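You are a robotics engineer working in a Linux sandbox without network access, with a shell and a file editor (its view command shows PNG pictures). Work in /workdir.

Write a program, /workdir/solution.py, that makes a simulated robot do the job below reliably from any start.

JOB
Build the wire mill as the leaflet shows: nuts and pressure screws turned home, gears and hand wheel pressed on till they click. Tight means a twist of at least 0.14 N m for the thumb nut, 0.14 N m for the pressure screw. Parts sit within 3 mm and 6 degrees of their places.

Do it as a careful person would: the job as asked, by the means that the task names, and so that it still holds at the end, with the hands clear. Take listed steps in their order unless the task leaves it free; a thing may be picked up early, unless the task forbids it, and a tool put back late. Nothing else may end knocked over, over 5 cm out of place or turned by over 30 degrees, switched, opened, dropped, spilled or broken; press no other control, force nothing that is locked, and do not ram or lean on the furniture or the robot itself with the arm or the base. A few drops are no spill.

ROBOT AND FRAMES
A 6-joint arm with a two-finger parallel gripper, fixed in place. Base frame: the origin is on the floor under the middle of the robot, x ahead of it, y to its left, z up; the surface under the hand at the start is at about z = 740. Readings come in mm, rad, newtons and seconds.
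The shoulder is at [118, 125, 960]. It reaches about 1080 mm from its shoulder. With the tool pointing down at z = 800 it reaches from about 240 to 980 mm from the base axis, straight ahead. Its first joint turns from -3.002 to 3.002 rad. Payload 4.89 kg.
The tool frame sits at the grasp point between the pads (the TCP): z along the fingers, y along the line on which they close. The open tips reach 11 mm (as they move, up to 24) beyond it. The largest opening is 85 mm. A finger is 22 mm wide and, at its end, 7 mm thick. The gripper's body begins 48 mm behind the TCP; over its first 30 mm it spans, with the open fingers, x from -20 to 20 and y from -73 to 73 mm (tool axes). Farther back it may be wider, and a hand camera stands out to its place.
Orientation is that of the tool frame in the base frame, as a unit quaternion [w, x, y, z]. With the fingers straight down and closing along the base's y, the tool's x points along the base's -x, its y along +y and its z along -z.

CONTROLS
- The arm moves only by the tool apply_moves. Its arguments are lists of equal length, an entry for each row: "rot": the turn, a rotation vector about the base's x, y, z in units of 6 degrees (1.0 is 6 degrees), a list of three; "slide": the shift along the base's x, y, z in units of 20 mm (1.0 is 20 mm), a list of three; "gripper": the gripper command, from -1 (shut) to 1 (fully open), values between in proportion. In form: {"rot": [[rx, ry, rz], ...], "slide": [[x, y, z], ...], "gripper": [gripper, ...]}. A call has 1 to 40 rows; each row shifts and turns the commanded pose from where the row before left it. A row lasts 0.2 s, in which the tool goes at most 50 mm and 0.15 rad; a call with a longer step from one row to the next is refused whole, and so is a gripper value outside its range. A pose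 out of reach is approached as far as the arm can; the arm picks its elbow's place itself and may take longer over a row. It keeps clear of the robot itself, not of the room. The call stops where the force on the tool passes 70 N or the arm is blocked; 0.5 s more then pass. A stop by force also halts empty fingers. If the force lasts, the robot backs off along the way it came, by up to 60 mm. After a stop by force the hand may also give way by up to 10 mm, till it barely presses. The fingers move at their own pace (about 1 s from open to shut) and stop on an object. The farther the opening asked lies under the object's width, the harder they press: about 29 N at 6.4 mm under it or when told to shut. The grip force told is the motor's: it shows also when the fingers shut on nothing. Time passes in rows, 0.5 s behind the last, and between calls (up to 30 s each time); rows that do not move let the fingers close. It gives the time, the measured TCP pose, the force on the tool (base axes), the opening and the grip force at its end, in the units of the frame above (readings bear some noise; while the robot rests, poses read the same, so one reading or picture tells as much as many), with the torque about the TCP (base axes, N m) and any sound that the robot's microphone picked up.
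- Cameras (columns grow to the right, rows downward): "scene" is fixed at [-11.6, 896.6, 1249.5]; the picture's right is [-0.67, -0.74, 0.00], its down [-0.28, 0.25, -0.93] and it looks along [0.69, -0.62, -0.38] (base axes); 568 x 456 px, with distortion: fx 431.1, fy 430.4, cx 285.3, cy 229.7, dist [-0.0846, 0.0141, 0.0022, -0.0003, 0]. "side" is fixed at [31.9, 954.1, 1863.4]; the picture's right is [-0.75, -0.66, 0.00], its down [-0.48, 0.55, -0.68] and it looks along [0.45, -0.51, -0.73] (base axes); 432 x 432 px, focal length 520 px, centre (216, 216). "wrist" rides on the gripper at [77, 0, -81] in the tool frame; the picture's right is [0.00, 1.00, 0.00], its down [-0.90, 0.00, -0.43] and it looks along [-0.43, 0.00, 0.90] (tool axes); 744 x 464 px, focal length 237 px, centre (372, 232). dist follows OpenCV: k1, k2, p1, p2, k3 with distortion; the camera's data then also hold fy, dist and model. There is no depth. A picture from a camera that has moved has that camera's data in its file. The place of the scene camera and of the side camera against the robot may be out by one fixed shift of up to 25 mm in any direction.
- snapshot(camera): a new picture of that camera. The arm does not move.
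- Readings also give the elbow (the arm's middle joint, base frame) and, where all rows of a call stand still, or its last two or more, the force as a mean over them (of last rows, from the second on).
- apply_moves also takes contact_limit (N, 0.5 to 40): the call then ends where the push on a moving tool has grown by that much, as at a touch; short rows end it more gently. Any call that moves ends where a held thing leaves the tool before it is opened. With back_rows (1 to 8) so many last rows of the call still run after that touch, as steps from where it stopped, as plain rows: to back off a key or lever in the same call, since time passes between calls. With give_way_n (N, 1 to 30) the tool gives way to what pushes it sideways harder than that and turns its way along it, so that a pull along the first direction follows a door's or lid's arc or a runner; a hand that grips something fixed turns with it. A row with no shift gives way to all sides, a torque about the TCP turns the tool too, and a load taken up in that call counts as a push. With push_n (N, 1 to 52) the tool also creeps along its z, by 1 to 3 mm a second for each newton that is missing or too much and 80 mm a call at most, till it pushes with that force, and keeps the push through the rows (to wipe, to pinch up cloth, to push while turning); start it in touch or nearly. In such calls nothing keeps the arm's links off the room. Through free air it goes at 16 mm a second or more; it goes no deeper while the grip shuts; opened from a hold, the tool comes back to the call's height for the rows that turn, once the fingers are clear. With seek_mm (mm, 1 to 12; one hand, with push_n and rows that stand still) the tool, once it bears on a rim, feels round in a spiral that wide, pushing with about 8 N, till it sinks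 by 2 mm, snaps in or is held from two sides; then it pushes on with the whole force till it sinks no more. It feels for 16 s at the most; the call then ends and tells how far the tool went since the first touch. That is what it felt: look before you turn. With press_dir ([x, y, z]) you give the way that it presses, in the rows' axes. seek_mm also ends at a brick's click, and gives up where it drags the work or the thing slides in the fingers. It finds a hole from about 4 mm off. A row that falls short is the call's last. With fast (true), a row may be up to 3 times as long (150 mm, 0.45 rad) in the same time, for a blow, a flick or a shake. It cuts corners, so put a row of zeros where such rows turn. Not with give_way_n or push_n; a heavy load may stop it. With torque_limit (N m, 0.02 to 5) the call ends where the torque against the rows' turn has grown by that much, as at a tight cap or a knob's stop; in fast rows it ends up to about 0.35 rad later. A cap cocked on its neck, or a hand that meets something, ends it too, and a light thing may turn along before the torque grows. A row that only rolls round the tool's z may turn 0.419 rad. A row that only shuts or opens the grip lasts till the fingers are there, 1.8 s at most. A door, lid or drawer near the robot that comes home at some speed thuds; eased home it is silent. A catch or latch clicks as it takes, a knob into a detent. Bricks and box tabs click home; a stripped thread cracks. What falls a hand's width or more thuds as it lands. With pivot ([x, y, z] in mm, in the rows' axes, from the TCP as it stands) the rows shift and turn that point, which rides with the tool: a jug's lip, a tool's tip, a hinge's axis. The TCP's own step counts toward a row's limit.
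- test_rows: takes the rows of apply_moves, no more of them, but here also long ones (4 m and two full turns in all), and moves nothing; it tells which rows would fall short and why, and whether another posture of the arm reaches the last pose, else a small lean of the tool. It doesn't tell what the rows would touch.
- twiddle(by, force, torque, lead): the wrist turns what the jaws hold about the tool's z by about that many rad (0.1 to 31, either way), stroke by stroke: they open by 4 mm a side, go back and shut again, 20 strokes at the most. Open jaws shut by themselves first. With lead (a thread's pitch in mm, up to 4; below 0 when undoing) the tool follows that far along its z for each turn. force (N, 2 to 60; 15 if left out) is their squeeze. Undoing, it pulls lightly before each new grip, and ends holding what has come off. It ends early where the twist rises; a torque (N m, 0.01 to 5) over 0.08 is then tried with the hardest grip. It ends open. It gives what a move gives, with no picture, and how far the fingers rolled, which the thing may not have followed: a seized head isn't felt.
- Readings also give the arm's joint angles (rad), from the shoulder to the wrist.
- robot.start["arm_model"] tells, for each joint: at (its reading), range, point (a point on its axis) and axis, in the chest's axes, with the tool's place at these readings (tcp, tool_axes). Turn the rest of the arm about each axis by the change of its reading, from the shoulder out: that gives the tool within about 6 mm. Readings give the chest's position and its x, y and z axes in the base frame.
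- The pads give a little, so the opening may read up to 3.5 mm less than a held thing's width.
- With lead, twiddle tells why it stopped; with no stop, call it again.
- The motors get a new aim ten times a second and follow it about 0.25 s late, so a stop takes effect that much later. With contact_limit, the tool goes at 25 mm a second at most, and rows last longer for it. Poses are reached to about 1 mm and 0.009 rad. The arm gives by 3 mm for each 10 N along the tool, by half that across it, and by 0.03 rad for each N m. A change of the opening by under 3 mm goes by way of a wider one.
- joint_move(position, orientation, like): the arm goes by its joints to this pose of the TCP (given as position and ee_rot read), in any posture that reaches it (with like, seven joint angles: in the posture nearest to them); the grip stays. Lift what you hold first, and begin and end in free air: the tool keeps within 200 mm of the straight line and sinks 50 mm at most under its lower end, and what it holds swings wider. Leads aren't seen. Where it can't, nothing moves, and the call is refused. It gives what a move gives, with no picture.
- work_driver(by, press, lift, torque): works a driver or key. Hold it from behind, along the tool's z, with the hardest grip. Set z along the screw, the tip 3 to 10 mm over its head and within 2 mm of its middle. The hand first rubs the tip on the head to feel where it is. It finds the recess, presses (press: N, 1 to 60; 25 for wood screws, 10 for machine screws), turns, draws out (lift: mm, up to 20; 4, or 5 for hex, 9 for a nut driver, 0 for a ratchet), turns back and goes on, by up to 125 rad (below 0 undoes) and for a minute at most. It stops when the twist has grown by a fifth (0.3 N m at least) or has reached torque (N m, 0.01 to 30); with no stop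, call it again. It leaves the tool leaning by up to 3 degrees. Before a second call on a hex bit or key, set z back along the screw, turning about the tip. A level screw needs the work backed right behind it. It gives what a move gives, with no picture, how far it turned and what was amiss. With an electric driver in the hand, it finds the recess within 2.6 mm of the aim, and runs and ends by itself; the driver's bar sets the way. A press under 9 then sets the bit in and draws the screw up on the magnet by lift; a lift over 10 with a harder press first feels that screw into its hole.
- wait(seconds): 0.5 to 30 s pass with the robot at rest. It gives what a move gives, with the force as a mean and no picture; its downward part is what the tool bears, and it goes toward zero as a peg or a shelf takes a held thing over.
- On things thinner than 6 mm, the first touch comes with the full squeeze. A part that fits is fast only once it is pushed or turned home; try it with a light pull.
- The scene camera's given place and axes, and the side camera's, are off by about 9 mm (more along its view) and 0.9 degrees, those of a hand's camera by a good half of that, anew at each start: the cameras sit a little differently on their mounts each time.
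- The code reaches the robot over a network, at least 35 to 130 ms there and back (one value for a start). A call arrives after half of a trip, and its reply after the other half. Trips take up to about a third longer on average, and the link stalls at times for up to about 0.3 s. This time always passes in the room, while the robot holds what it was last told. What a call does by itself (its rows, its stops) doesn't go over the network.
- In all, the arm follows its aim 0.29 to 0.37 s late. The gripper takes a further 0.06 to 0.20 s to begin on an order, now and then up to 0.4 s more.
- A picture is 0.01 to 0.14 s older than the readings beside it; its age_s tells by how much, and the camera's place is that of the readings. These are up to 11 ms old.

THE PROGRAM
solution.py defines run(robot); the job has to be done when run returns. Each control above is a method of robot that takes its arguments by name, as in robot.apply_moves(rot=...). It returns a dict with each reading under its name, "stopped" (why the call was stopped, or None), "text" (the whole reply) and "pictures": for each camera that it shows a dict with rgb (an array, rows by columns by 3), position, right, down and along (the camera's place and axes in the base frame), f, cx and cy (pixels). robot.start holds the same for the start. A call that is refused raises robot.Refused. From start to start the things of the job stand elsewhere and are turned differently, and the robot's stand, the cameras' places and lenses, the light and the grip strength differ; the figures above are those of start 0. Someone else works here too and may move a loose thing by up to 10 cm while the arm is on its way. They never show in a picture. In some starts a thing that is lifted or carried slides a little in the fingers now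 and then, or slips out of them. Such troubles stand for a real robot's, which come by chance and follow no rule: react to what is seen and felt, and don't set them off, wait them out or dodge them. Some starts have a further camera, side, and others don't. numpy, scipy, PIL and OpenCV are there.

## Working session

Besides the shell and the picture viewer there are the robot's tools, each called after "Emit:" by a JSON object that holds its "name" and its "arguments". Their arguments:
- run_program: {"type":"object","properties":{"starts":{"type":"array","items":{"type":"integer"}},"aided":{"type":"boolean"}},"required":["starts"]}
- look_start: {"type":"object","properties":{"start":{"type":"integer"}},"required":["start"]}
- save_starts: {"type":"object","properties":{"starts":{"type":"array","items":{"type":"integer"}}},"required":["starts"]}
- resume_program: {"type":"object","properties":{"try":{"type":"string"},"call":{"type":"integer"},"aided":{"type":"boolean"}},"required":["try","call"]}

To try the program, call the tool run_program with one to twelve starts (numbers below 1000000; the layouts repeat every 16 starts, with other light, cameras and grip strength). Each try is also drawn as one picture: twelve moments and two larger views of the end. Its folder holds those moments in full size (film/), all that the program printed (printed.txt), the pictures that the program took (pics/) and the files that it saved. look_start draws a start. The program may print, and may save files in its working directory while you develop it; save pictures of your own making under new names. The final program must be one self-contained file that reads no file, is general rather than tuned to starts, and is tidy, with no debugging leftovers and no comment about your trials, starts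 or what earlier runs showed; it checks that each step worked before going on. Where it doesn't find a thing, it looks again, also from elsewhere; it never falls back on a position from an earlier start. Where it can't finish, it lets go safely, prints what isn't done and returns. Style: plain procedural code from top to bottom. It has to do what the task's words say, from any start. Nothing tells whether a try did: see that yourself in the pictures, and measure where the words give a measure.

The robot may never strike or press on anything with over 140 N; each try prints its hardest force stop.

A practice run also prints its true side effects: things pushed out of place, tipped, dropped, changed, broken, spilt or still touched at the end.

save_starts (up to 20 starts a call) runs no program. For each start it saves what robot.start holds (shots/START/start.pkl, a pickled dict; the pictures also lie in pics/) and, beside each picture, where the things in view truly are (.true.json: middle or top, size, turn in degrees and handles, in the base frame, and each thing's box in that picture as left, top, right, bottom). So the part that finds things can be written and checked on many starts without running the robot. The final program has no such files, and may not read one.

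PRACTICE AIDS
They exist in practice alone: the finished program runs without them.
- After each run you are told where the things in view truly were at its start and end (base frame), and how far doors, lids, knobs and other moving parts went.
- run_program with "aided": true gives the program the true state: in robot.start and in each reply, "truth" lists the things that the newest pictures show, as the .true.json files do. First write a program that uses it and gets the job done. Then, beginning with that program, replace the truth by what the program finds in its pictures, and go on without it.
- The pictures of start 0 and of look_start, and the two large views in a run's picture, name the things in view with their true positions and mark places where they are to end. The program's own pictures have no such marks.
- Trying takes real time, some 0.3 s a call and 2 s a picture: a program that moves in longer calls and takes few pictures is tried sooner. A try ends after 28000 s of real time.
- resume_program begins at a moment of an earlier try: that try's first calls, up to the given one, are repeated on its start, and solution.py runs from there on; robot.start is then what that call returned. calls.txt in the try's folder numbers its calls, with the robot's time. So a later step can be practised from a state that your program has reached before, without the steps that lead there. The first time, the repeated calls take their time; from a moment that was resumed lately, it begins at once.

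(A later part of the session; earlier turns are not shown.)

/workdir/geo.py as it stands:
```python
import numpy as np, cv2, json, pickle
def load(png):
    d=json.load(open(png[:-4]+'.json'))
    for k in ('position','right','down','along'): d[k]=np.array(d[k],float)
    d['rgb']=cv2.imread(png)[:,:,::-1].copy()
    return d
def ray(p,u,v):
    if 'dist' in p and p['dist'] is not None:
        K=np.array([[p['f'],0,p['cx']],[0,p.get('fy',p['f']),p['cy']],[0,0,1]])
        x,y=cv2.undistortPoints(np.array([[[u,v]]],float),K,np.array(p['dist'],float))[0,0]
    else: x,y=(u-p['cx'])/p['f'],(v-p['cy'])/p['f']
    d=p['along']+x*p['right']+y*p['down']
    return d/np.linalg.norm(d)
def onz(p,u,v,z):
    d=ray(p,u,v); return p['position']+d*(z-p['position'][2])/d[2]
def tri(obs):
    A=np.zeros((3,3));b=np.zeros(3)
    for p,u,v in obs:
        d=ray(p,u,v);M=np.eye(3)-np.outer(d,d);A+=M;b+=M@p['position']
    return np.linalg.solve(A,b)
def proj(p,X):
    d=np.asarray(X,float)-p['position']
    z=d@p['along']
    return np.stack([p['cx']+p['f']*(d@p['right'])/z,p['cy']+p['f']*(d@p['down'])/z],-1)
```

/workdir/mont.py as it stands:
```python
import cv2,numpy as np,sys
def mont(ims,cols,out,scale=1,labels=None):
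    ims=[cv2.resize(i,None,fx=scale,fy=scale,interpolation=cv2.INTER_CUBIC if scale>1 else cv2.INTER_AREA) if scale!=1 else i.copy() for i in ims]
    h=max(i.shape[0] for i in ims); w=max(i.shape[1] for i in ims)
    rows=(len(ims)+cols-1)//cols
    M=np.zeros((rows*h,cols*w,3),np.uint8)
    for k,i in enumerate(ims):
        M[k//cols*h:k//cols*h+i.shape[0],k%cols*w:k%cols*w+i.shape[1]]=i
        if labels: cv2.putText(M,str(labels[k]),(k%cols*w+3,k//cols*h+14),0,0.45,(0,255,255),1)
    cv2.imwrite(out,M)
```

View /workdir/tmp/a.png

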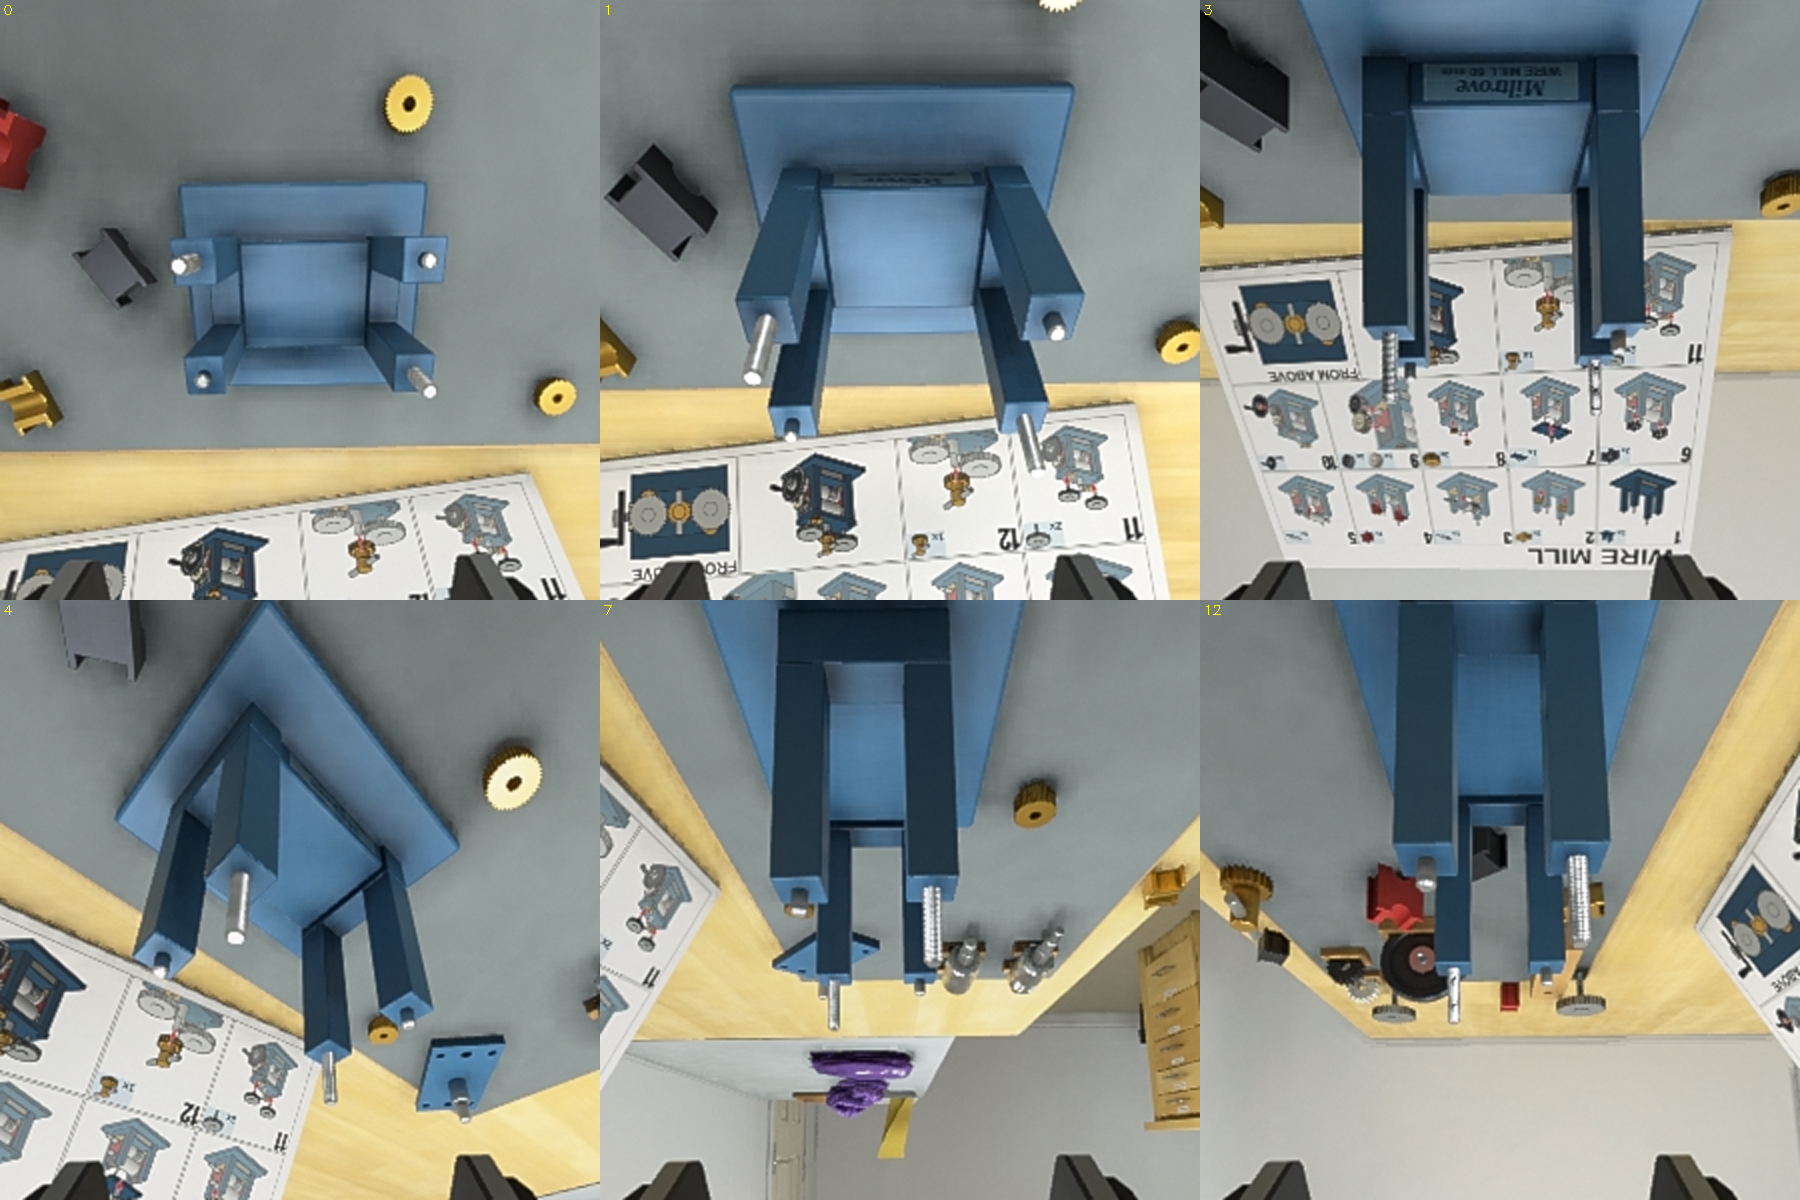

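```bash
cd /workdir; cat > tmp/parts.py <<'EOF'
import sys; sys.path.insert(0,'/workdir')
from mont import *; from geo import *; import glob
fs=sorted(glob.glob('runs/006_start2/pics/*_wrist.png'))[1:]
L=[('bear',[451,511,748],4),('red',[598,199,768],2),('black',[455,79,751],4),('nut',[584,402,759],3),('pinion',[493,201,771],4),('gear',[521,35,767],4),('wheel',[608,113,788],4),('roll',[560,610,772],4),('plate',[733,615,770],4),('screw',[763,4,775],4)]
k=16;A=[];B=[];la=[];lb=[]
for n,c,m in L:
    for j in range(m):
        p=load(fs[k]); u,v=proj(p,c); h=60 if n in('bear','red','black','nut','pinion') else 125
        M=np.array([[1,0,h-u],[0,1,h-v]]); im=cv2.warpAffine(p['rgb'][:,:,::-1],np.round(M),(2*h,2*h))
        im=cv2.rotate(im,cv2.ROTATE_180)
        (A if h==60 else B).append(im); (la if h==60 else lb).append(f'{k} {n}')
        k+=1
mont(A,6,'tmp/a.png',2.6,la); mont([b for i,b in enumerate(B) if i not in (12,15,19,11,17)],5,'tmp/b.png',1.55,[b for i,b in enumerate(lb) if i not in (12,15,19,11,17)])
EOF
python3 tmp/parts.py
```

```text
(no output)
```

View /workdir/tmp/a.png

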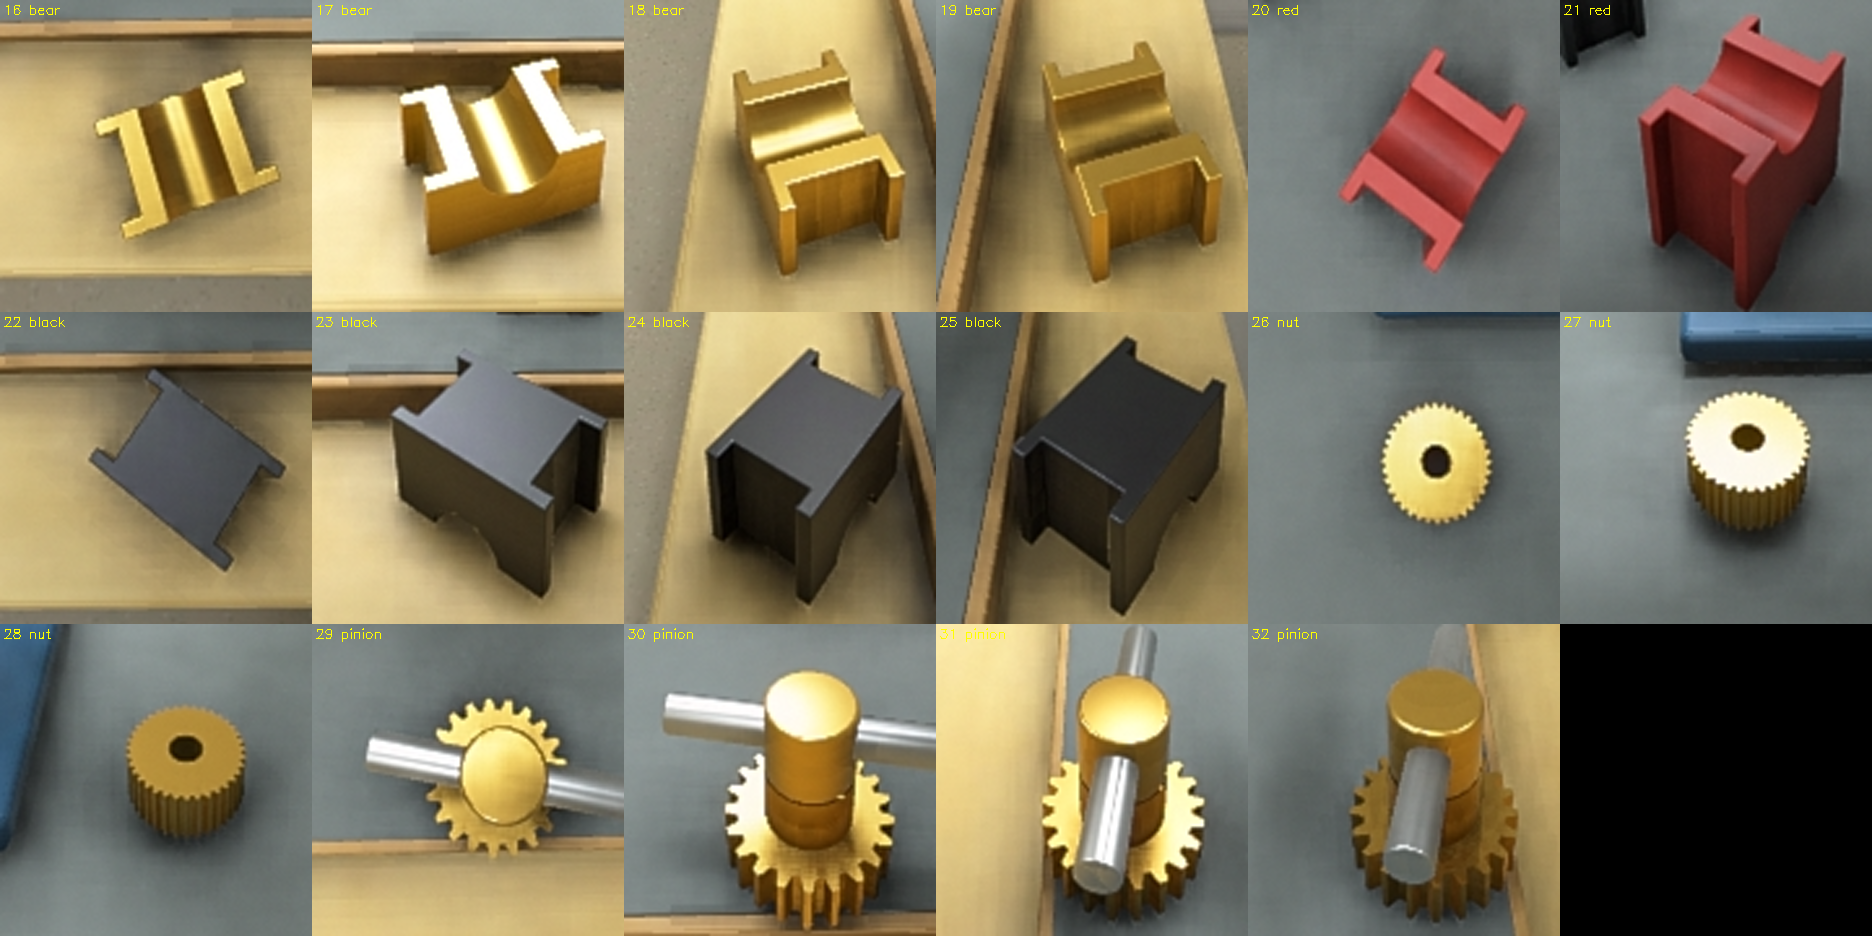

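View /workdir/tmp/b.png

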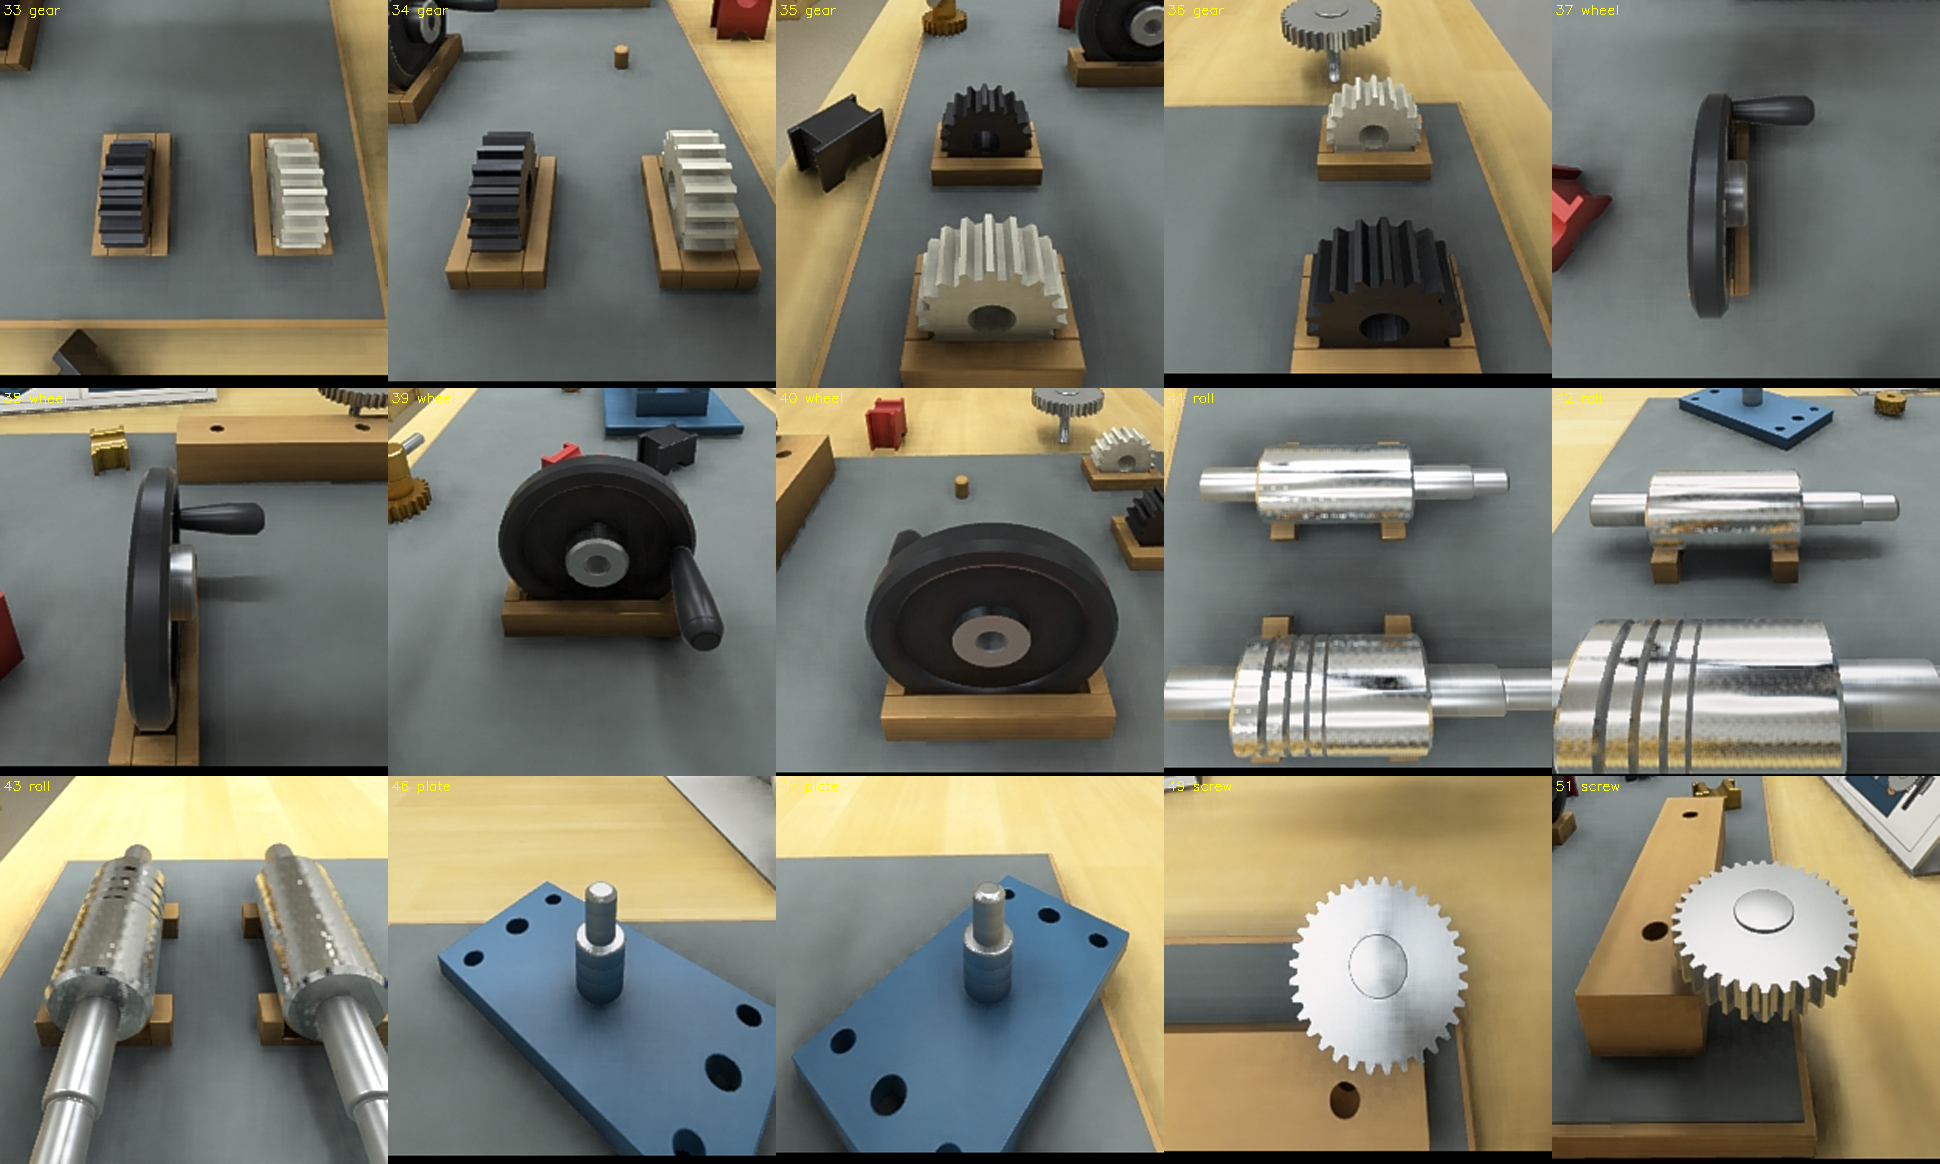

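```bash
cd /workdir; cat > ba.py <<'EOF'
import sys; sys.path.insert(0,'/workdir')
from geo import *; import glob
from scipy.optimize import least_squares
from scipy.spatial.transform import Rotation as Rot
np.set_printoptions(precision=3,suppress=True,linewidth=160)
def cam(p,x):
    R=np.stack([p['right'],p['down'],p['along']],1)
    u,_,vt=np.linalg.svd(R); R=u@vt
    return p['position']+R@x[:3], R@Rot.from_rotvec(x[3:6]).as_matrix()
def ba(fs,extra=True):
    P=[load(f) for f in fs]
    sift=cv2.SIFT_create(contrastThreshold=0.02,enable_precise_upscale=True)
    G=np.median([cv2.cvtColor(p['rgb'],cv2.COLOR_RGB2GRAY) for p in P],0)
    m=(G<85); m[:270]=0; mask=(cv2.dilate(m.astype(np.uint8),np.ones((15,15)))==0).astype(np.uint8)
    K=[sift.detectAndCompute(cv2.cvtColor(p['rgb'],cv2.COLOR_RGB2GRAY),mask) for p in P]
    bf=cv2.BFMatcher(); I=[];J=[];U=[];V=[]
    for i in range(len(P)):
        for j in range(i):
            if np.linalg.norm(P[i]['position']-P[j]['position'])>260: continue
            ms=[a for a,b in bf.knnMatch(K[i][1],K[j][1],k=2) if a.distance<0.6*b.distance]
            for a in ms[:80]: I.append(i);J.append(j);U.append(K[i][0][a.queryIdx].pt);V.append(K[j][0][a.trainIdx].pt)
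    I,J,U,V=map(np.array,(I,J,U,V)); print(len(I))
    def res(x):
        C=[cam(p,x) for p in P]; c=np.array([a[0] for a in C]); R=np.array([a[1] for a in C])
        e=x[6:] if len(x)>6 else np.zeros(4)
        f=237.1+e[0]
        def d(U,I):
            n=(U-[371.5+e[1],231.5+e[2]])/f; n=n*(1+e[3]*(n**2).sum(1))[:,None]
            return np.einsum('nij,nj->ni',R[I],np.c_[n,np.ones(len(n))])
        a,b=d(U,I),d(V,J); t=c[J]-c[I]
        n1=np.cross(t,b); n2=np.cross(t,a)
        return f*(a*n1).sum(1)/np.sqrt((n1**2).sum(1)+(n2**2).sum(1))
    x=np.zeros(6)
    for fsx in (3,1,.3):
        s=least_squares(res,x,loss='cauchy',f_scale=fsx,x_scale=[1,1,1,.005,.005,.005]); x=s.x
    print(x[:3],np.degrees(x[3:]),np.median(abs(s.fun)),s.cost)
    if extra:
        s=least_squares(res,np.r_[x,0,0,0,0],loss='cauchy',f_scale=.3,x_scale=[1,1,1,.005,.005,.005,1,1,1,.01]); y=s.x
        print(y[:3],np.degrees(y[3:6]),y[6:],np.median(abs(s.fun)),s.cost)
    return x
if __name__=='__main__':
    fs=sorted(glob.glob('runs/006_start2/pics/*_wrist.png'))+sorted(glob.glob('runs/005_start2/pics/*_wrist.png'))[1:]
    x=ba(fs); np.save('tmp/cal2.npy',x)
EOF
time python3 ba.py; cat runs/006_start2/pics/$(ls runs/006_start2/pics | sed -n 8,14p | grep 'wrist.json' | head -1); ls runs/006_start2/pics | sed -n 1,14p
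```

```text
15199
[ 4.314 -0.864 -1.246] [-0.127  0.469  0.844] 2.474420692570366 3564.8232760205638
[ 4.353 -0.885 -0.887] [-0.107  0.476  0.845] [-0.281  0.076 -0.074  0.   ] 2.4687240594417466 3563.881985849534
{"position": [570.0, 340.3, 984.0], "right": [-0.0011, 1.0, 0.0022], "down": [0.6363, -0.001, 0.7714], "along": [0.7714, 0.0023, -0.6363], "f": 237.1, "cx": 372.0, "cy": 232.0, "age_s": 0.027}000_scene.json
000_scene.png
000_side.json
000_side.png
000_wrist.json
000_wrist.png
004_wrist.json
004_wrist.png
008_wrist.json
008_wrist.png
011_wrist.json
011_wrist.png
015_wrist.json
015_wrist.png
real	1m2.928s
user	0m49.123s
sys	0m2.743s
```

```bash
cd /workdir; cat >> geo.py <<'EOF'
from scipy.spatial.transform import Rotation as Rot
def fix(p,x):
    p=dict(p); R=np.stack([p['right'],p['down'],p['along']],1)
    u,_,vt=np.linalg.svd(R); R=u@vt
    p['position']=p['position']+R@x[:3]; R=R@Rot.from_rotvec(x[3:6]).as_matrix()
    p['right'],p['down'],p['along']=R.T; p['cx']-=.5; p['cy']-=.5
    return p
EOF
python3 -c "
from geo import *; import glob
np.set_printoptions(precision=1,suppress=True)
x=np.load('tmp/cal2.npy')
fs=sorted(glob.glob('runs/006_start2/pics/*_wrist.png'))[1:]
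P={k:fix(load(fs[k]),x) for k in (0,1,3,4,7,12)}
O={0:(0,0),1:(600,0),3:(1200,0),4:(0,600),7:(600,600),12:(1200,600)}
def T(n,*a): print(n,tri([(P[k],(u-O[k][0])/2+222-.25,(v-O[k][1])/2-.25) for k,u,v in a])-[0,0,752])
T('base',(0,181,184),(1,732,88),(4,266,604))
T('base',(0,426,183),(1,1073,87),(4,457,851))
T('post',(0,170,238),(1,736,300),(3,1365,326),(4,243,845))
T('post',(0,214,238),(1,793,298),(3,1413,326),(4,276,880))
T('post',(0,447,236),(1,1083,293),(3,1643,322))
T('post',(0,188,393),(1,775,436),(4,135,966))
T('stud',(0,179,267),(1,752,378),(3,1389,401),(4,236,937))
T('stud',(0,430,391),(1,1037,470),(3,1596,412),(4,331,1100))
T('dowel',(0,429,260),(1,1056,332),(3,1619,350),(4,408,1023))
T('sill',(1,783,188),(3,1363,113),(7,949,660))
T('mid',(1,826,190),(3,1416,104))
"
```

```text
base [616.8 286.1  10.7]
base [617.2 413.9  12.1]
post [641.6 301.1 110.9]
post [642.6 316.6 110.2]
post [642.2 399.1 110.1]
post [697.4 301.4 114.1]
stud [649.9 307.9 135.5]
stud [692.  392.3 134.2]
dowel [649.7 391.7 117.5]
sill [642.7 301.7  32.3]
mid [645.2 319.1  27.6]
```

```bash
cd /workdir; cat > mdl.py <<'EOF'
"""dev: parametric models + edge fitting"""
import numpy as np, cv2
from scipy.spatial import ConvexHull
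from scipy.spatial.transform import Rotation as Rot
AX={'z':np.eye(3),'x':np.array([[0,0,1.],[1,0,0],[0,1,0]]),'y':np.array([[0,1.,0],[0,0,1],[1,0,0]])}
class M:
    def __init__(s): s.h=[]; s.P=[]; s.T=[]; s.S=[]; s.N=[]
    def hull(s,v): s.h.append(np.array(v,float))
    def line(s,a,b,n):
        a=np.array(a,float);b=np.array(b,float); t=(np.arange(n)+.7)/(n+.4)
        s.P.append(a+t[:,None]*(b-a)); s.T.append(np.tile((b-a)/np.linalg.norm(b-a),(n,1)))
    def arc(s,c,r,ax,n,a0=0,a1=2*np.pi):
        a=a0+(np.arange(n)+.5)/n*(a1-a0); B=AX[ax]
        s.P.append(c+r*np.c_[np.cos(a),np.sin(a),0*a]@B.T); s.T.append(np.c_[-np.sin(a),np.cos(a),0*a]@B.T)
    def box(s,x0,x1,y0,y1,z0,z1,n=(6,6,6),bottom=True):
        s.hull([(x,y,z) for x in(x0,x1) for y in(y0,y1) for z in(z0,z1)])
        for z in ((z0,z1) if bottom else (z1,)):
            for y in(y0,y1):
                if n[0]: s.line((x0,y,z),(x1,y,z),n[0])
            for x in(x0,x1):
                if n[1]: s.line((x,y0,z),(x,y1,z),n[1])
        for x in(x0,x1):
            for y in(y0,y1):
                if n[2]: s.line((x,y,z0),(x,y,z1),n[2])
    def rod(s,c,r,h0,h1,ax='z',n=6,rims=(12,12),r1=None):
        B=AX[ax]; c=np.array(c,float); a=np.arange(20)*np.pi/10; r1=r if r1 is None else r1
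        s.hull(np.vstack([c+np.c_[q*np.cos(a),q*np.sin(a),0*a+h]@B.T for q,h in((r,h0),(r1,h1))]))
        for h,q,k in zip((h0,h1),(r,r1),rims):
            if k: s.arc(c+B[:,2]*h,q,ax,k)
        t=(np.arange(n)+.7)/(n+.4)
        for u in t:
            for sg in(1,-1): s.S.append(np.r_[c+B[:,2]*(h0+u*(h1-h0)),B[:,2],sg*(r+u*(r1-r))])
    def points(s,eye):
        P=np.vstack(s.P) if s.P else np.zeros((0,3)); T=np.vstack(s.T) if s.T else np.zeros((0,3))
        if s.S:
            S=np.array(s.S); c,a,r=S[:,:3],S[:,3:6],S[:,6:]
            e=eye-c; e=e-a*(e*a).sum(1)[:,None]; d=np.linalg.norm(e,axis=1)[:,None]+1e-9; e=e/d
            k=np.clip(abs(r)/d,0,1); P=np.vstack([P,c+abs(r)*k*e+r*np.sqrt(1-k*k)*np.cross(a,e)]); T=np.vstack([T,a])
        return P,T
    def hidden(s,P,eye,eps=.12):
        H=np.zeros(len(P),bool); D=eye-P
        for v in s.h:
            E=ConvexHull(v).equations; a=P@E[:,:3].T+E[:,3]+eps; b=D@E[:,:3].T
            with np.errstate(all='ignore'): t=-a/b
            lo=np.where(b<0,t,0).max(1); hi=np.where(b>0,t,1).min(1)
            H|=(np.maximum(lo,0)<hi)&~((b==0)&(a>0)).any(1)
        return H
def prep(p):
    p['im']=cv2.GaussianBlur(np.sqrt(p['rgb'].astype(np.float32)+8)*20,(0,0),.6); p['R']=np.stack([p['right'],p['down'],p['along']],1); return p
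def pj(p,X):
    c=(X-p['position'])@p['R']; return c[:,:2]/np.maximum(c[:,2:],1)*p['f']+[p['cx'],p['cy']]
def search(p,uv,n,k):
    s=np.arange(-k-.5,k+.51,.25); t=np.c_[-n[:,1],n[:,0]]; prof=0
    for o in(-1,0,1):
        q=(uv[:,None]+n[:,None]*s[None,:,None]+o*t[:,None]).astype(np.float32)
        prof=prof+cv2.remap(p['im'],q[...,0],q[...,1],cv2.INTER_CUBIC,borderMode=cv2.BORDER_REPLICATE)/3
    g=np.linalg.norm(prof[:,4:]-prof[:,:-4],axis=2); s=s[2:-2]
    pk=np.zeros_like(g); pk[:,1:-1]=g[:,1:-1]*((g[:,1:-1]>=g[:,:-2])&(g[:,1:-1]>g[:,2:]))
    i=np.clip((np.sqrt(pk)*np.exp(-.5*(s/(.7*k))**2)).argmax(1),1,len(s)-2); r=np.arange(len(g))
    a,b,c=g[r,i-1],g[r,i],g[r,i+1]
    return s[i]+.25*np.clip(.5*(a-c)/np.minimum(a-2*b+c,-1e-6),-1,1), pk[r,i]
def fit(fn,x0,free,views,ks=(6,4,3,2,2,1.5,1.5),occ=None,quiet=False):
    """fn(x,view)->(model,R,t)"""
    x=dict(x0)
    def pts(x,p):
        m,R,t=fn(x,p); eye=(p['position']-t)@R; P,T=m.points(eye); return m,eye,P,P@R.T+t,T@R.T
    for k in ks:
        J=[];r=[];W=[]
        for p in views:
            m,eye,P,X,T=pts(x,p); uv=pj(p,X); d=pj(p,X+T*.1)-uv; L=np.linalg.norm(d,axis=1)
            ok=~m.hidden(P,eye)&(uv>3).all(1)&(uv<[740,460]).all(1)&(L>.03*p['f']/np.linalg.norm(X-p['position'],axis=1))
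            if occ is not None: ok&=~occ[np.clip(uv[:,1],0,463).astype(int),np.clip(uv[:,0],0,743).astype(int)]
            if not ok.any(): continue
            uv=uv[ok]; n=np.c_[-d[ok,1],d[ok,0]]/L[ok,None]
            s,g=search(p,uv,n,k); p['dbg']=(uv,n,s,g)
            Jp=[]
            for f in free:
                y=dict(x); y[f]+=.01; Jp.append(((pj(p,pts(y,p)[3])[ok]-uv)*n).sum(1)/.01)
            J.append(np.array(Jp).T); r.append(s); W.append(g**2/(g**2+12**2))
        J=np.vstack(J);r=np.concatenate(r);W=np.concatenate(W); dx=np.zeros(len(free))
        for it in range(6):
            w=W/(1+((r-J@dx)/(.2*k))**2); H=J.T@(J*w[:,None])+np.eye(len(free))*.3; dx=np.linalg.solve(H,J.T@(w*r))
        for f,v in zip(free,dx): x[f]+=v
    sd=np.sqrt(np.diag(np.linalg.inv(H)))*.4
    if not quiet: print(' '.join(f'{f}={x[f]:.2f}({e:.2f})' for f,e in zip(free,sd)),'| med',np.median(abs(r[W>.3])).round(2),len(r))
    return x
def overlay(p,S=4,pad=10,flip=True):
    uv,n,s,g=p['dbg']; lo=np.maximum(uv.min(0).astype(int)-pad,0); hi=uv.max(0).astype(int)+pad
    im=cv2.resize(p['rgb'][lo[1]:hi[1],lo[0]:hi[0],::-1],None,fx=S,fy=S,interpolation=cv2.INTER_CUBIC)
    for q,e,gg in zip(uv,s,g):
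        cv2.circle(im,tuple((((q-lo+.5)*S-.5)*16).astype(int)),16,(0,255,0) if abs(e)<.7 and gg>4 else (255,0,255),-1,cv2.LINE_AA,4)
    return im[::-1,::-1].copy() if flip else im
def Rz(a): return Rot.from_rotvec([0,0,np.radians(a)]).as_matrix()
EOF
cat > tmp/f1.py <<'EOF'
import sys; sys.path.insert(0,'/workdir')
from geo import *; from mdl import *; from mont import *; import glob
cal=np.load('tmp/cal2.npy')
fs=sorted(glob.glob('runs/006_start2/pics/*_wrist.png'))[1:]
P=[prep(fix(load(f),cal)) for f in fs]
G=np.median([p['rgb'].mean(2) for p in P],0); m=(G<85); m[:270]=0; occ=cv2.dilate(m.astype(np.uint8),np.ones((11,11)))>0
def frame(x,p):
    m=M(); m.box(-x['bx'],x['bx'],-x['by'],x['by'],x['z0'],x['bh'],(16,16,0))
    for sy in(1,-1):
        m.box(-x['xo'],x['xo'],sy*x['yi'],sy*x['yo'],x['bh'],x['sill'],(0,0,4))
        for y in ('yi','yo'): m.line((-x['xi'],sy*x[y],x['sill']),(x['xi'],sy*x[y],x['sill']),6)
        for sx in(1,-1):
            m.box(sx*x['xi'],sx*x['xo'],sy*x['yi'],sy*x['yo'],x['sill'],x['H'],(5,5,12),False)
            k='s' if sx==sy else 'd'
            m.rod((sx*x['sx'],sy*x['sy'],0),x[k+'r'],x['H'],x[k+'h'],n=6 if k=='s' else 2,rims=(0,8))
    m.box(-x['mx'],x['mx'],-x['yi'],x['yi'],x['bh'],x['mh'],(0,8,0))
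    return m,Rz(x['a']),np.array([x['x'],x['y'],752])
x=dict(x=671,y=350,a=0,z0=0,bx=55,by=65,bh=10,xi=13,xo=29,yi=34,yo=50,sill=32,H=110,sx=21,sy=42,sr=3,sh=135,dr=3,dh=117,mx=26,mh=28)
x=fit(frame,x,list(x),P[:16],occ=occ)
mont([overlay(P[k],3) for k in (1,4,6,7)],2,'tmp/a.png')
EOF
time python3 tmp/f1.py
```

```text
x=670.90(0.01) y=349.92(0.01) a=0.00(0.01) z0=4.18(0.23) bx=53.11(0.03) by=63.74(0.03) bh=10.79(0.09) xi=13.21(0.02) xo=28.68(0.02) yi=34.29(0.02) yo=49.64(0.02) sill=33.38(0.07) H=110.32(0.02) sx=21.09(0.02) sy=41.97(0.02) sr=2.05(0.02) sh=135.71(0.04) dr=2.03(0.03) dh=117.47(0.05) mx=26.02(0.04) mh=28.32(0.10) | med 0.28 5305
real	0m28.712s
user	0m20.605s
sys	0m1.612s
```

View /workdir/tmp/a.png

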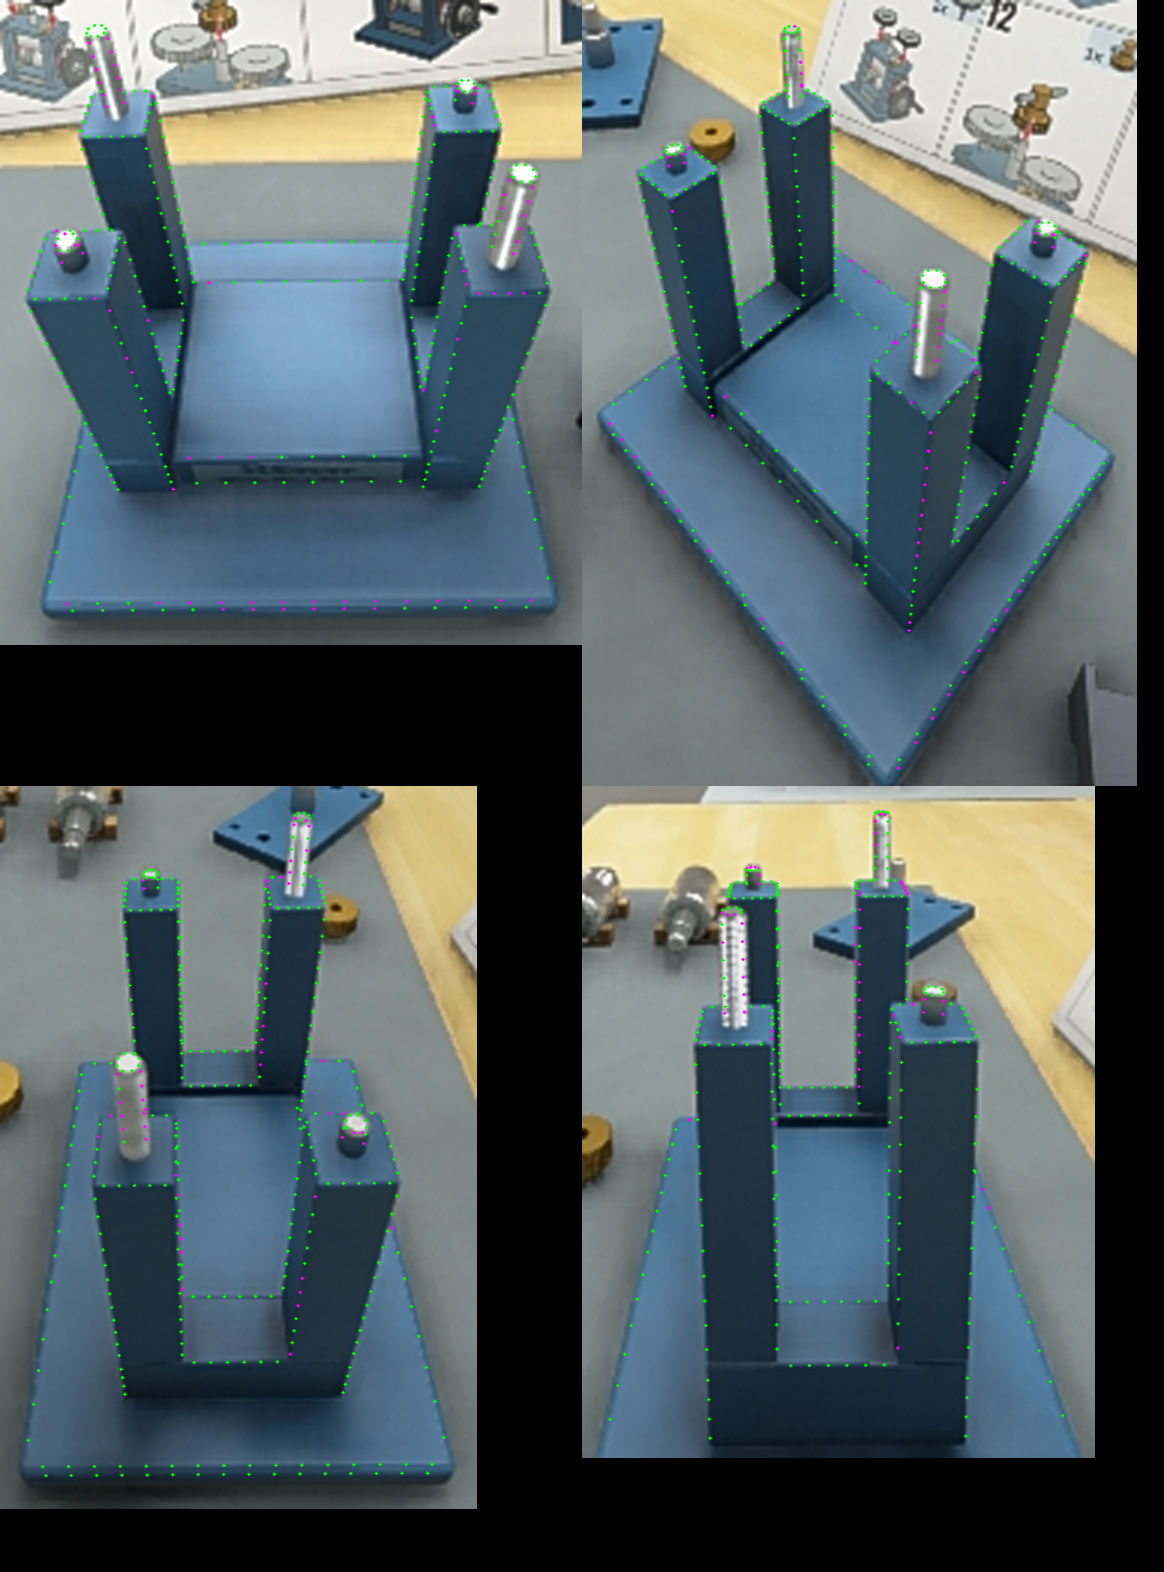

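```bash
cd /workdir; cat > tmp/f2.py <<'EOF'
import sys; sys.path.insert(0,'/workdir')
from geo import *; from mdl import *; from mont import *; import glob
cal=np.load('tmp/cal2.npy')
fs=sorted(glob.glob('runs/006_start2/pics/*_wrist.png'))[1:]
P=[prep(fix(load(f),cal)) for f in fs]
G=np.median([p['rgb'].mean(2) for p in P],0); m=(G<85); m[:270]=0; occ=cv2.dilate(m.astype(np.uint8),np.ones((11,11)))>0
def block(top,bot):
  def fn(x,p):
    m=M(); w,L,c,g,H,r=x['w'],x['L'],x['c'],x['g'],x['H'],x['r']
    # x: across (23), y: long (34)
    zt=H+x['dt']; zb=-x['db']
    def half(z,zc): return np.sqrt(max(r*r-(z-zc)**2,.01))
    for sy in(1,-1):
        for sx in(1,-1):
            m.hull([(a*sx,b*sy,z) for a in(g,w) for b in(c,L) for z in(0,H)])
            for z in(0,H):
                m.line((sx*g,sy*L,z),(sx*w,sy*L,z),2); m.line((sx*g,sy*c,z),(sx*g,sy*L,z),2)
                e=half(z,zt) if (z>0 and top) else half(z,zb) if (z==0 and bot) else 0
                m.line((sx*w,sy*e,z),(sx*w,sy*L,z),5)
            for a,b in((w,L),(g,L),(g,c)): m.line((sx*a,sy*b,0),(sx*a,sy*b,H),6)
        for z in(0,H): m.line((-g,sy*c,z),(g,sy*c,z),6)
    e=min(half(H,zt) if top else 99,half(0,zb) if bot else 99)
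    ys=np.r_[-c,np.linspace(-e,e,7),c]
    for a,b in zip(ys[:-1],ys[1:]):
        v=[]
        for y in(a,b):
            h=np.sqrt(max(r*r-y*y,0)); v+=[(s*w,y,z) for s in(1,-1) for z in(max(0,zb+h) if bot and h else 0,min(H,zt-h) if top and h else H)]
        m.hull(v)
    for on,zc,z,sg in((top,zt,H,-1),(bot,zb,0,1)):
        if not on: continue
        e=half(z,zc); a=np.arcsin(e/r)
        for s in(1,-1):
            m.line((-w,s*e,z),(w,s*e,z),6); m.arc(np.array([s*w,0,zc]),r,'x',8,sg*np.pi/2-a,sg*np.pi/2+a)
    return m,Rz(x['a']),np.array([x['x'],x['y'],x['z']])
  return fn
O=[]
b=dict(w=11.5,L=17,c=12.4,g=8.6,r=7.3,dt=0,db=0)
x=fit(block(1,0),dict(b,x=451,y=511,z=740,a=-162,H=17),['x','y','z','a','H','w','L','c','g','r','dt'],P[16:20],ks=(3,3,2,2,1.5,1.5),occ=occ); O+=[overlay(P[k]) for k in(16,17,18)]
x=fit(block(1,1),dict(b,x=598,y=199,z=752,a=-125,H=33),['x','y','z','a','H','w','L','c','g','r','dt','db'],P[20:22]+[P[1],P[2],P[4],P[39],P[40]],ks=(3,3,2,2,1.5,1.5),occ=occ); O+=[overlay(P[k]) for k in(20,21)]
x=fit(block(0,1),dict(b,x=455,y=79,z=740,a=-36,H=23),['x','y','z','a','H','w','L','c','g','r','db'],P[22:26],ks=(3,3,2,2,1.5,1.5),occ=occ); O+=[overlay(P[k]) for k in(22,23,24)]
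def nut(x,p):
    m=M(); m.rod((0,0,0),x['r'],x['z1'],x['H'],n=4,rims=(24,24)); m.arc(np.array([0,0,x['H']]),x['h'],'z',10)
    return m,np.eye(3),np.array([x['x'],x['y'],752])
x=dict(x=584,y=402,r=10.5,z1=3,H=14,h=3); fit(nut,x,list(x),P[26:29],ks=(3,2,2,1.5),occ=occ); O+=[overlay(P[27])]
def pin(x,p):
    m=M(); m.rod((0,0,0),x['r'],x['z0'],x['z1'],n=3,rims=(24,24)); m.rod((0,0,0),x['h'],x['z1'],x['H'],rims=(12,16)); m.rod((0,0,x['zb']),x['rb'],-x['L'],x['L'],'y',n=14,rims=(8,8))
    return m,Rz(x['a']),np.array([x['x'],x['y'],752])
x=dict(x=493,y=201,a=169,r=14,z0=0,z1=10,h=8,H=38,zb=31,rb=3.5,L=28); fit(pin,x,list(x),P[29:33],ks=(4,3,2,2,1.5),occ=occ); O+=[overlay(P[30],3),overlay(P[31],3)]
def screw(x,p):
    m=M(); m.rod((0,0,0),x['r'],x['z0'],x['z1'],n=3,rims=(40,40)); m.rod((0,0,0),x['h'],x['z1'],x['H'],n=0,rims=(0,16)); m.rod((0,0,0),4,0,x['z0'],rims=(0,0))
    return m,np.eye(3),np.array([x['x'],x['y'],752])
x=dict(x=763,y=4,r=24.5,z0=34,z1=44,h=7.5,H=45); fit(screw,x,list(x),P[49:53],ks=(4,3,2,2,1.5),occ=occ); O+=[overlay(P[51],3)]
mont(O,6,'tmp/a.png')
O=[]
def plate(x,p):
    m=M(); m.box(-x['L'],x['L'],-x['w'],x['w'],x['z0'],x['t'],(16,10,2)); m.rod((0,0,0),x['r1'],x['t'],x['h1'],rims=(12,12)); m.rod((0,0,0),x['r2'],x['h1'],x['h2'],rims=(0,10))
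    for s in(1,-1):
        m.arc(np.array([s*x['sx'],0,x['t']]),x['sr'],'z',10)
        for u in(1,-1): m.arc(np.array([s*x['hx'],u*x['hy'],x['t']]),x['hr1' if s==u else 'hr2'],'z',10)
    return m,Rz(x['a']),np.array([x['x'],x['y'],752])
x=dict(x=733,y=615,a=-131,L=54,w=29,z0=0,t=10,r1=7,h1=34,r2=4,h2=50,sx=42,sr=4,hx=42,hy=21,hr1=3.3,hr2=3.3); fit(plate,x,list(x),P[45:49],occ=occ); O+=[overlay(P[46],2.5)]
def roll(x,p):
    m=M(); m.rod((0,0,0),x['r'],-x['b'],x['b'],'y',n=12,rims=(16,16)); m.rod((0,0,0),x['rj'],x['b'],x['e0'],'y',rims=(0,10)); m.rod((0,0,0),x['rj'],-x['e1'],-x['b'],'y',rims=(10,0)); m.rod((0,0,0),x['r2'],-x['e2'],-x['e1'],'y',rims=(10,0))
    if 'e3' in x: m.rod((0,0,0),x['r3'],-x['e3'],-x['e2'],'y',rims=(10,0))
    return m,Rz(x['a']),np.array([x['x'],x['y'],x['z']])
x=dict(x=596,y=625,z=772,a=0,r=16,b=30,rj=7,e0=55,e1=55,e2=70,r2=5); fit(roll,x,list(x),P[41:45],occ=occ); O+=[overlay(P[41],3)]
x=dict(x=526,y=625,z=772,a=0,r=16,b=30,rj=7,e0=55,e1=55,e2=71,r2=5,r3=4,e3=91); fit(roll,x,list(x),P[41:45],occ=occ); O+=[overlay(P[41],2),overlay(P[43],2)]
def gear(x,p):
    m=M(); m.rod((0,0,0),x['r'],-x['t'],x['t'],'y',n=4,rims=(24,24))
    for s in(1,-1): m.arc(np.array([0,s*x['t'],0]),x['h'],'y',12)
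    n=len(m.P); m.box(-x['cx'],x['cx'],-x['cy'],x['cy'],752-x['z'],x['cz']-x['z'],(10,6,2))
    return m,np.eye(3),np.array([x['x'],x['y'],x['z']])
for y in(65,5):
    x=dict(x=521,y=y,z=767,r=15,t=7,h=5,cx=21,cy=13,cz=762); fit(gear,x,list(x),P[33:37],ks=(4,3,2,2,1.5),occ=occ); O+=[overlay(P[35],3)]
def wheel(x,p):
    m=M(); m.rod((0,0,0),x['r'],-x['t'],x['t'],'y',n=4,rims=(40,40)); m.rod((0,0,0),x['hr'],-x['h0'],x['h1'],'y',n=4,rims=(16,16))
    for s in(-x['h0'],x['h1']): m.arc(np.array([0,s,0]),x['h'],'y',10)
    m.rod((x['kx'],0,x['kz']),x['kr'],-x['kl'],-x['t'],'y',rims=(8,0),r1=x['kr1'])
    m.box(-x['cx'],x['cx'],-x['cy'],x['cy'],752-x['z'],x['cz']-x['z'],(10,6,2))
    return m,np.eye(3),np.array([x['x'],x['y'],x['z']])
x=dict(x=608,y=128,z=788,r=36,t=4.5,hr=10,h0=11,h1=7,h=4,kx=30,kz=0,kr=5,kr1=3,kl=36,cx=34,cy=10,cz=764); fit(wheel,x,list(x),P[37:41],occ=occ); O+=[overlay(P[k],2.5) for k in (37,39,40)]
mont(O,4,'tmp/b.png')
EOF
time python3 tmp/f2.py
```

```text
x=451.12(0.02) y=510.90(0.02) z=739.87(0.07) a=-162.45(0.08) H=16.55(0.08) w=11.33(0.02) L=16.68(0.03) c=12.35(0.04) g=8.51(0.03) r=7.40(0.05) dt=0.31(0.15) | med 0.29 474
x=597.87(0.03) y=198.91(0.02) z=752.35(0.11) a=-125.23(0.09) H=32.34(0.12) w=11.25(0.02) L=16.64(0.04) c=12.38(0.04) g=8.48(0.04) r=7.37(0.05) dt=0.50(0.15) db=0.49(0.26) | med 0.18 438
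x=454.98(0.02) y=78.98(0.02) z=739.99(0.08) a=-36.08(0.08) H=22.41(0.09) w=11.20(0.02) L=16.90(0.03) c=12.52(0.04) g=8.50(0.04) r=7.46(0.22) db=0.68(0.37) | med 0.27 394
x=584.10(0.04) y=401.74(0.04) r=11.24(0.03) z1=3.76(0.14) H=13.37(0.06) h=3.07(0.05) | med 0.26 142
x=492.89(0.02) y=200.96(0.03) a=169.04(0.09) r=14.45(0.04) z0=-0.01(0.18) z1=9.47(0.11) h=8.79(0.03) H=37.27(0.08) zb=30.73(0.07) rb=4.04(0.03) L=27.80(0.06) | med 0.32 345
x=762.93(0.03) y=4.06(0.03) r=24.89(0.03) z0=35.26(0.09) z1=45.12(0.05) h=8.92(0.04) H=46.50(0.06) | med 0.32 293
x=732.92(0.02) y=614.96(0.02) a=-130.56(0.03) L=53.63(0.04) w=28.89(0.03) z0=-0.13(0.12) t=9.41(0.04) r1=7.82(0.04) h1=35.05(0.16) r2=4.67(0.03) h2=48.20(0.09) sx=42.04(0.05) sr=4.36(0.04) hx=41.99(0.04) hy=21.01(0.04) hr1=3.29(0.04) hr2=3.29(0.04) | med 0.16 680
x=596.01(0.04) y=625.27(0.06) z=771.19(0.07) a=-0.05(0.04) r=15.96(0.03) b=29.13(0.06) rj=6.94(0.04) e0=53.97(0.14) e1=55.13(0.11) e2=69.08(0.14) r2=5.43(0.05) | med 0.24 319
x=525.91(0.02) y=624.79(0.03) z=771.47(0.04) a=-0.01(0.02) r=16.00(0.02) b=28.59(0.03) rj=7.00(0.02) e0=54.17(0.10) e1=54.57(0.09) e2=72.74(0.12) r2=5.55(0.03) r3=4.00(0.05) e3=89.56(0.12) | med 0.19 354
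x=520.89(0.03) y=64.93(0.03) z=766.92(0.09) r=14.99(0.07) t=6.99(0.03) h=5.67(0.06) cx=21.12(0.04) cy=13.78(0.04) cz=760.39(0.09) | med 0.3 319
x=520.80(0.03) y=4.83(0.02) z=766.83(0.08) r=15.18(0.06) t=7.10(0.04) h=5.70(0.06) cx=21.12(0.04) cy=13.86(0.03) cz=760.32(0.07) | med 0.25 333
x=607.39(0.03) y=128.80(0.03) z=788.16(0.06) r=35.62(0.04) t=4.15(0.04) hr=11.05(0.05) h0=10.05(0.05) h1=6.23(0.08) h=4.15(0.10) kx=31.23(0.09) kz=-0.88(0.17) kr=4.71(0.11) kr1=2.98(0.14) kl=36.37(0.12) cx=33.07(0.11) cy=10.71(0.06) cz=764.15(0.17) | med 0.36 469
real	0m20.690s
user	0m16.519s
sys	0m1.288s
```

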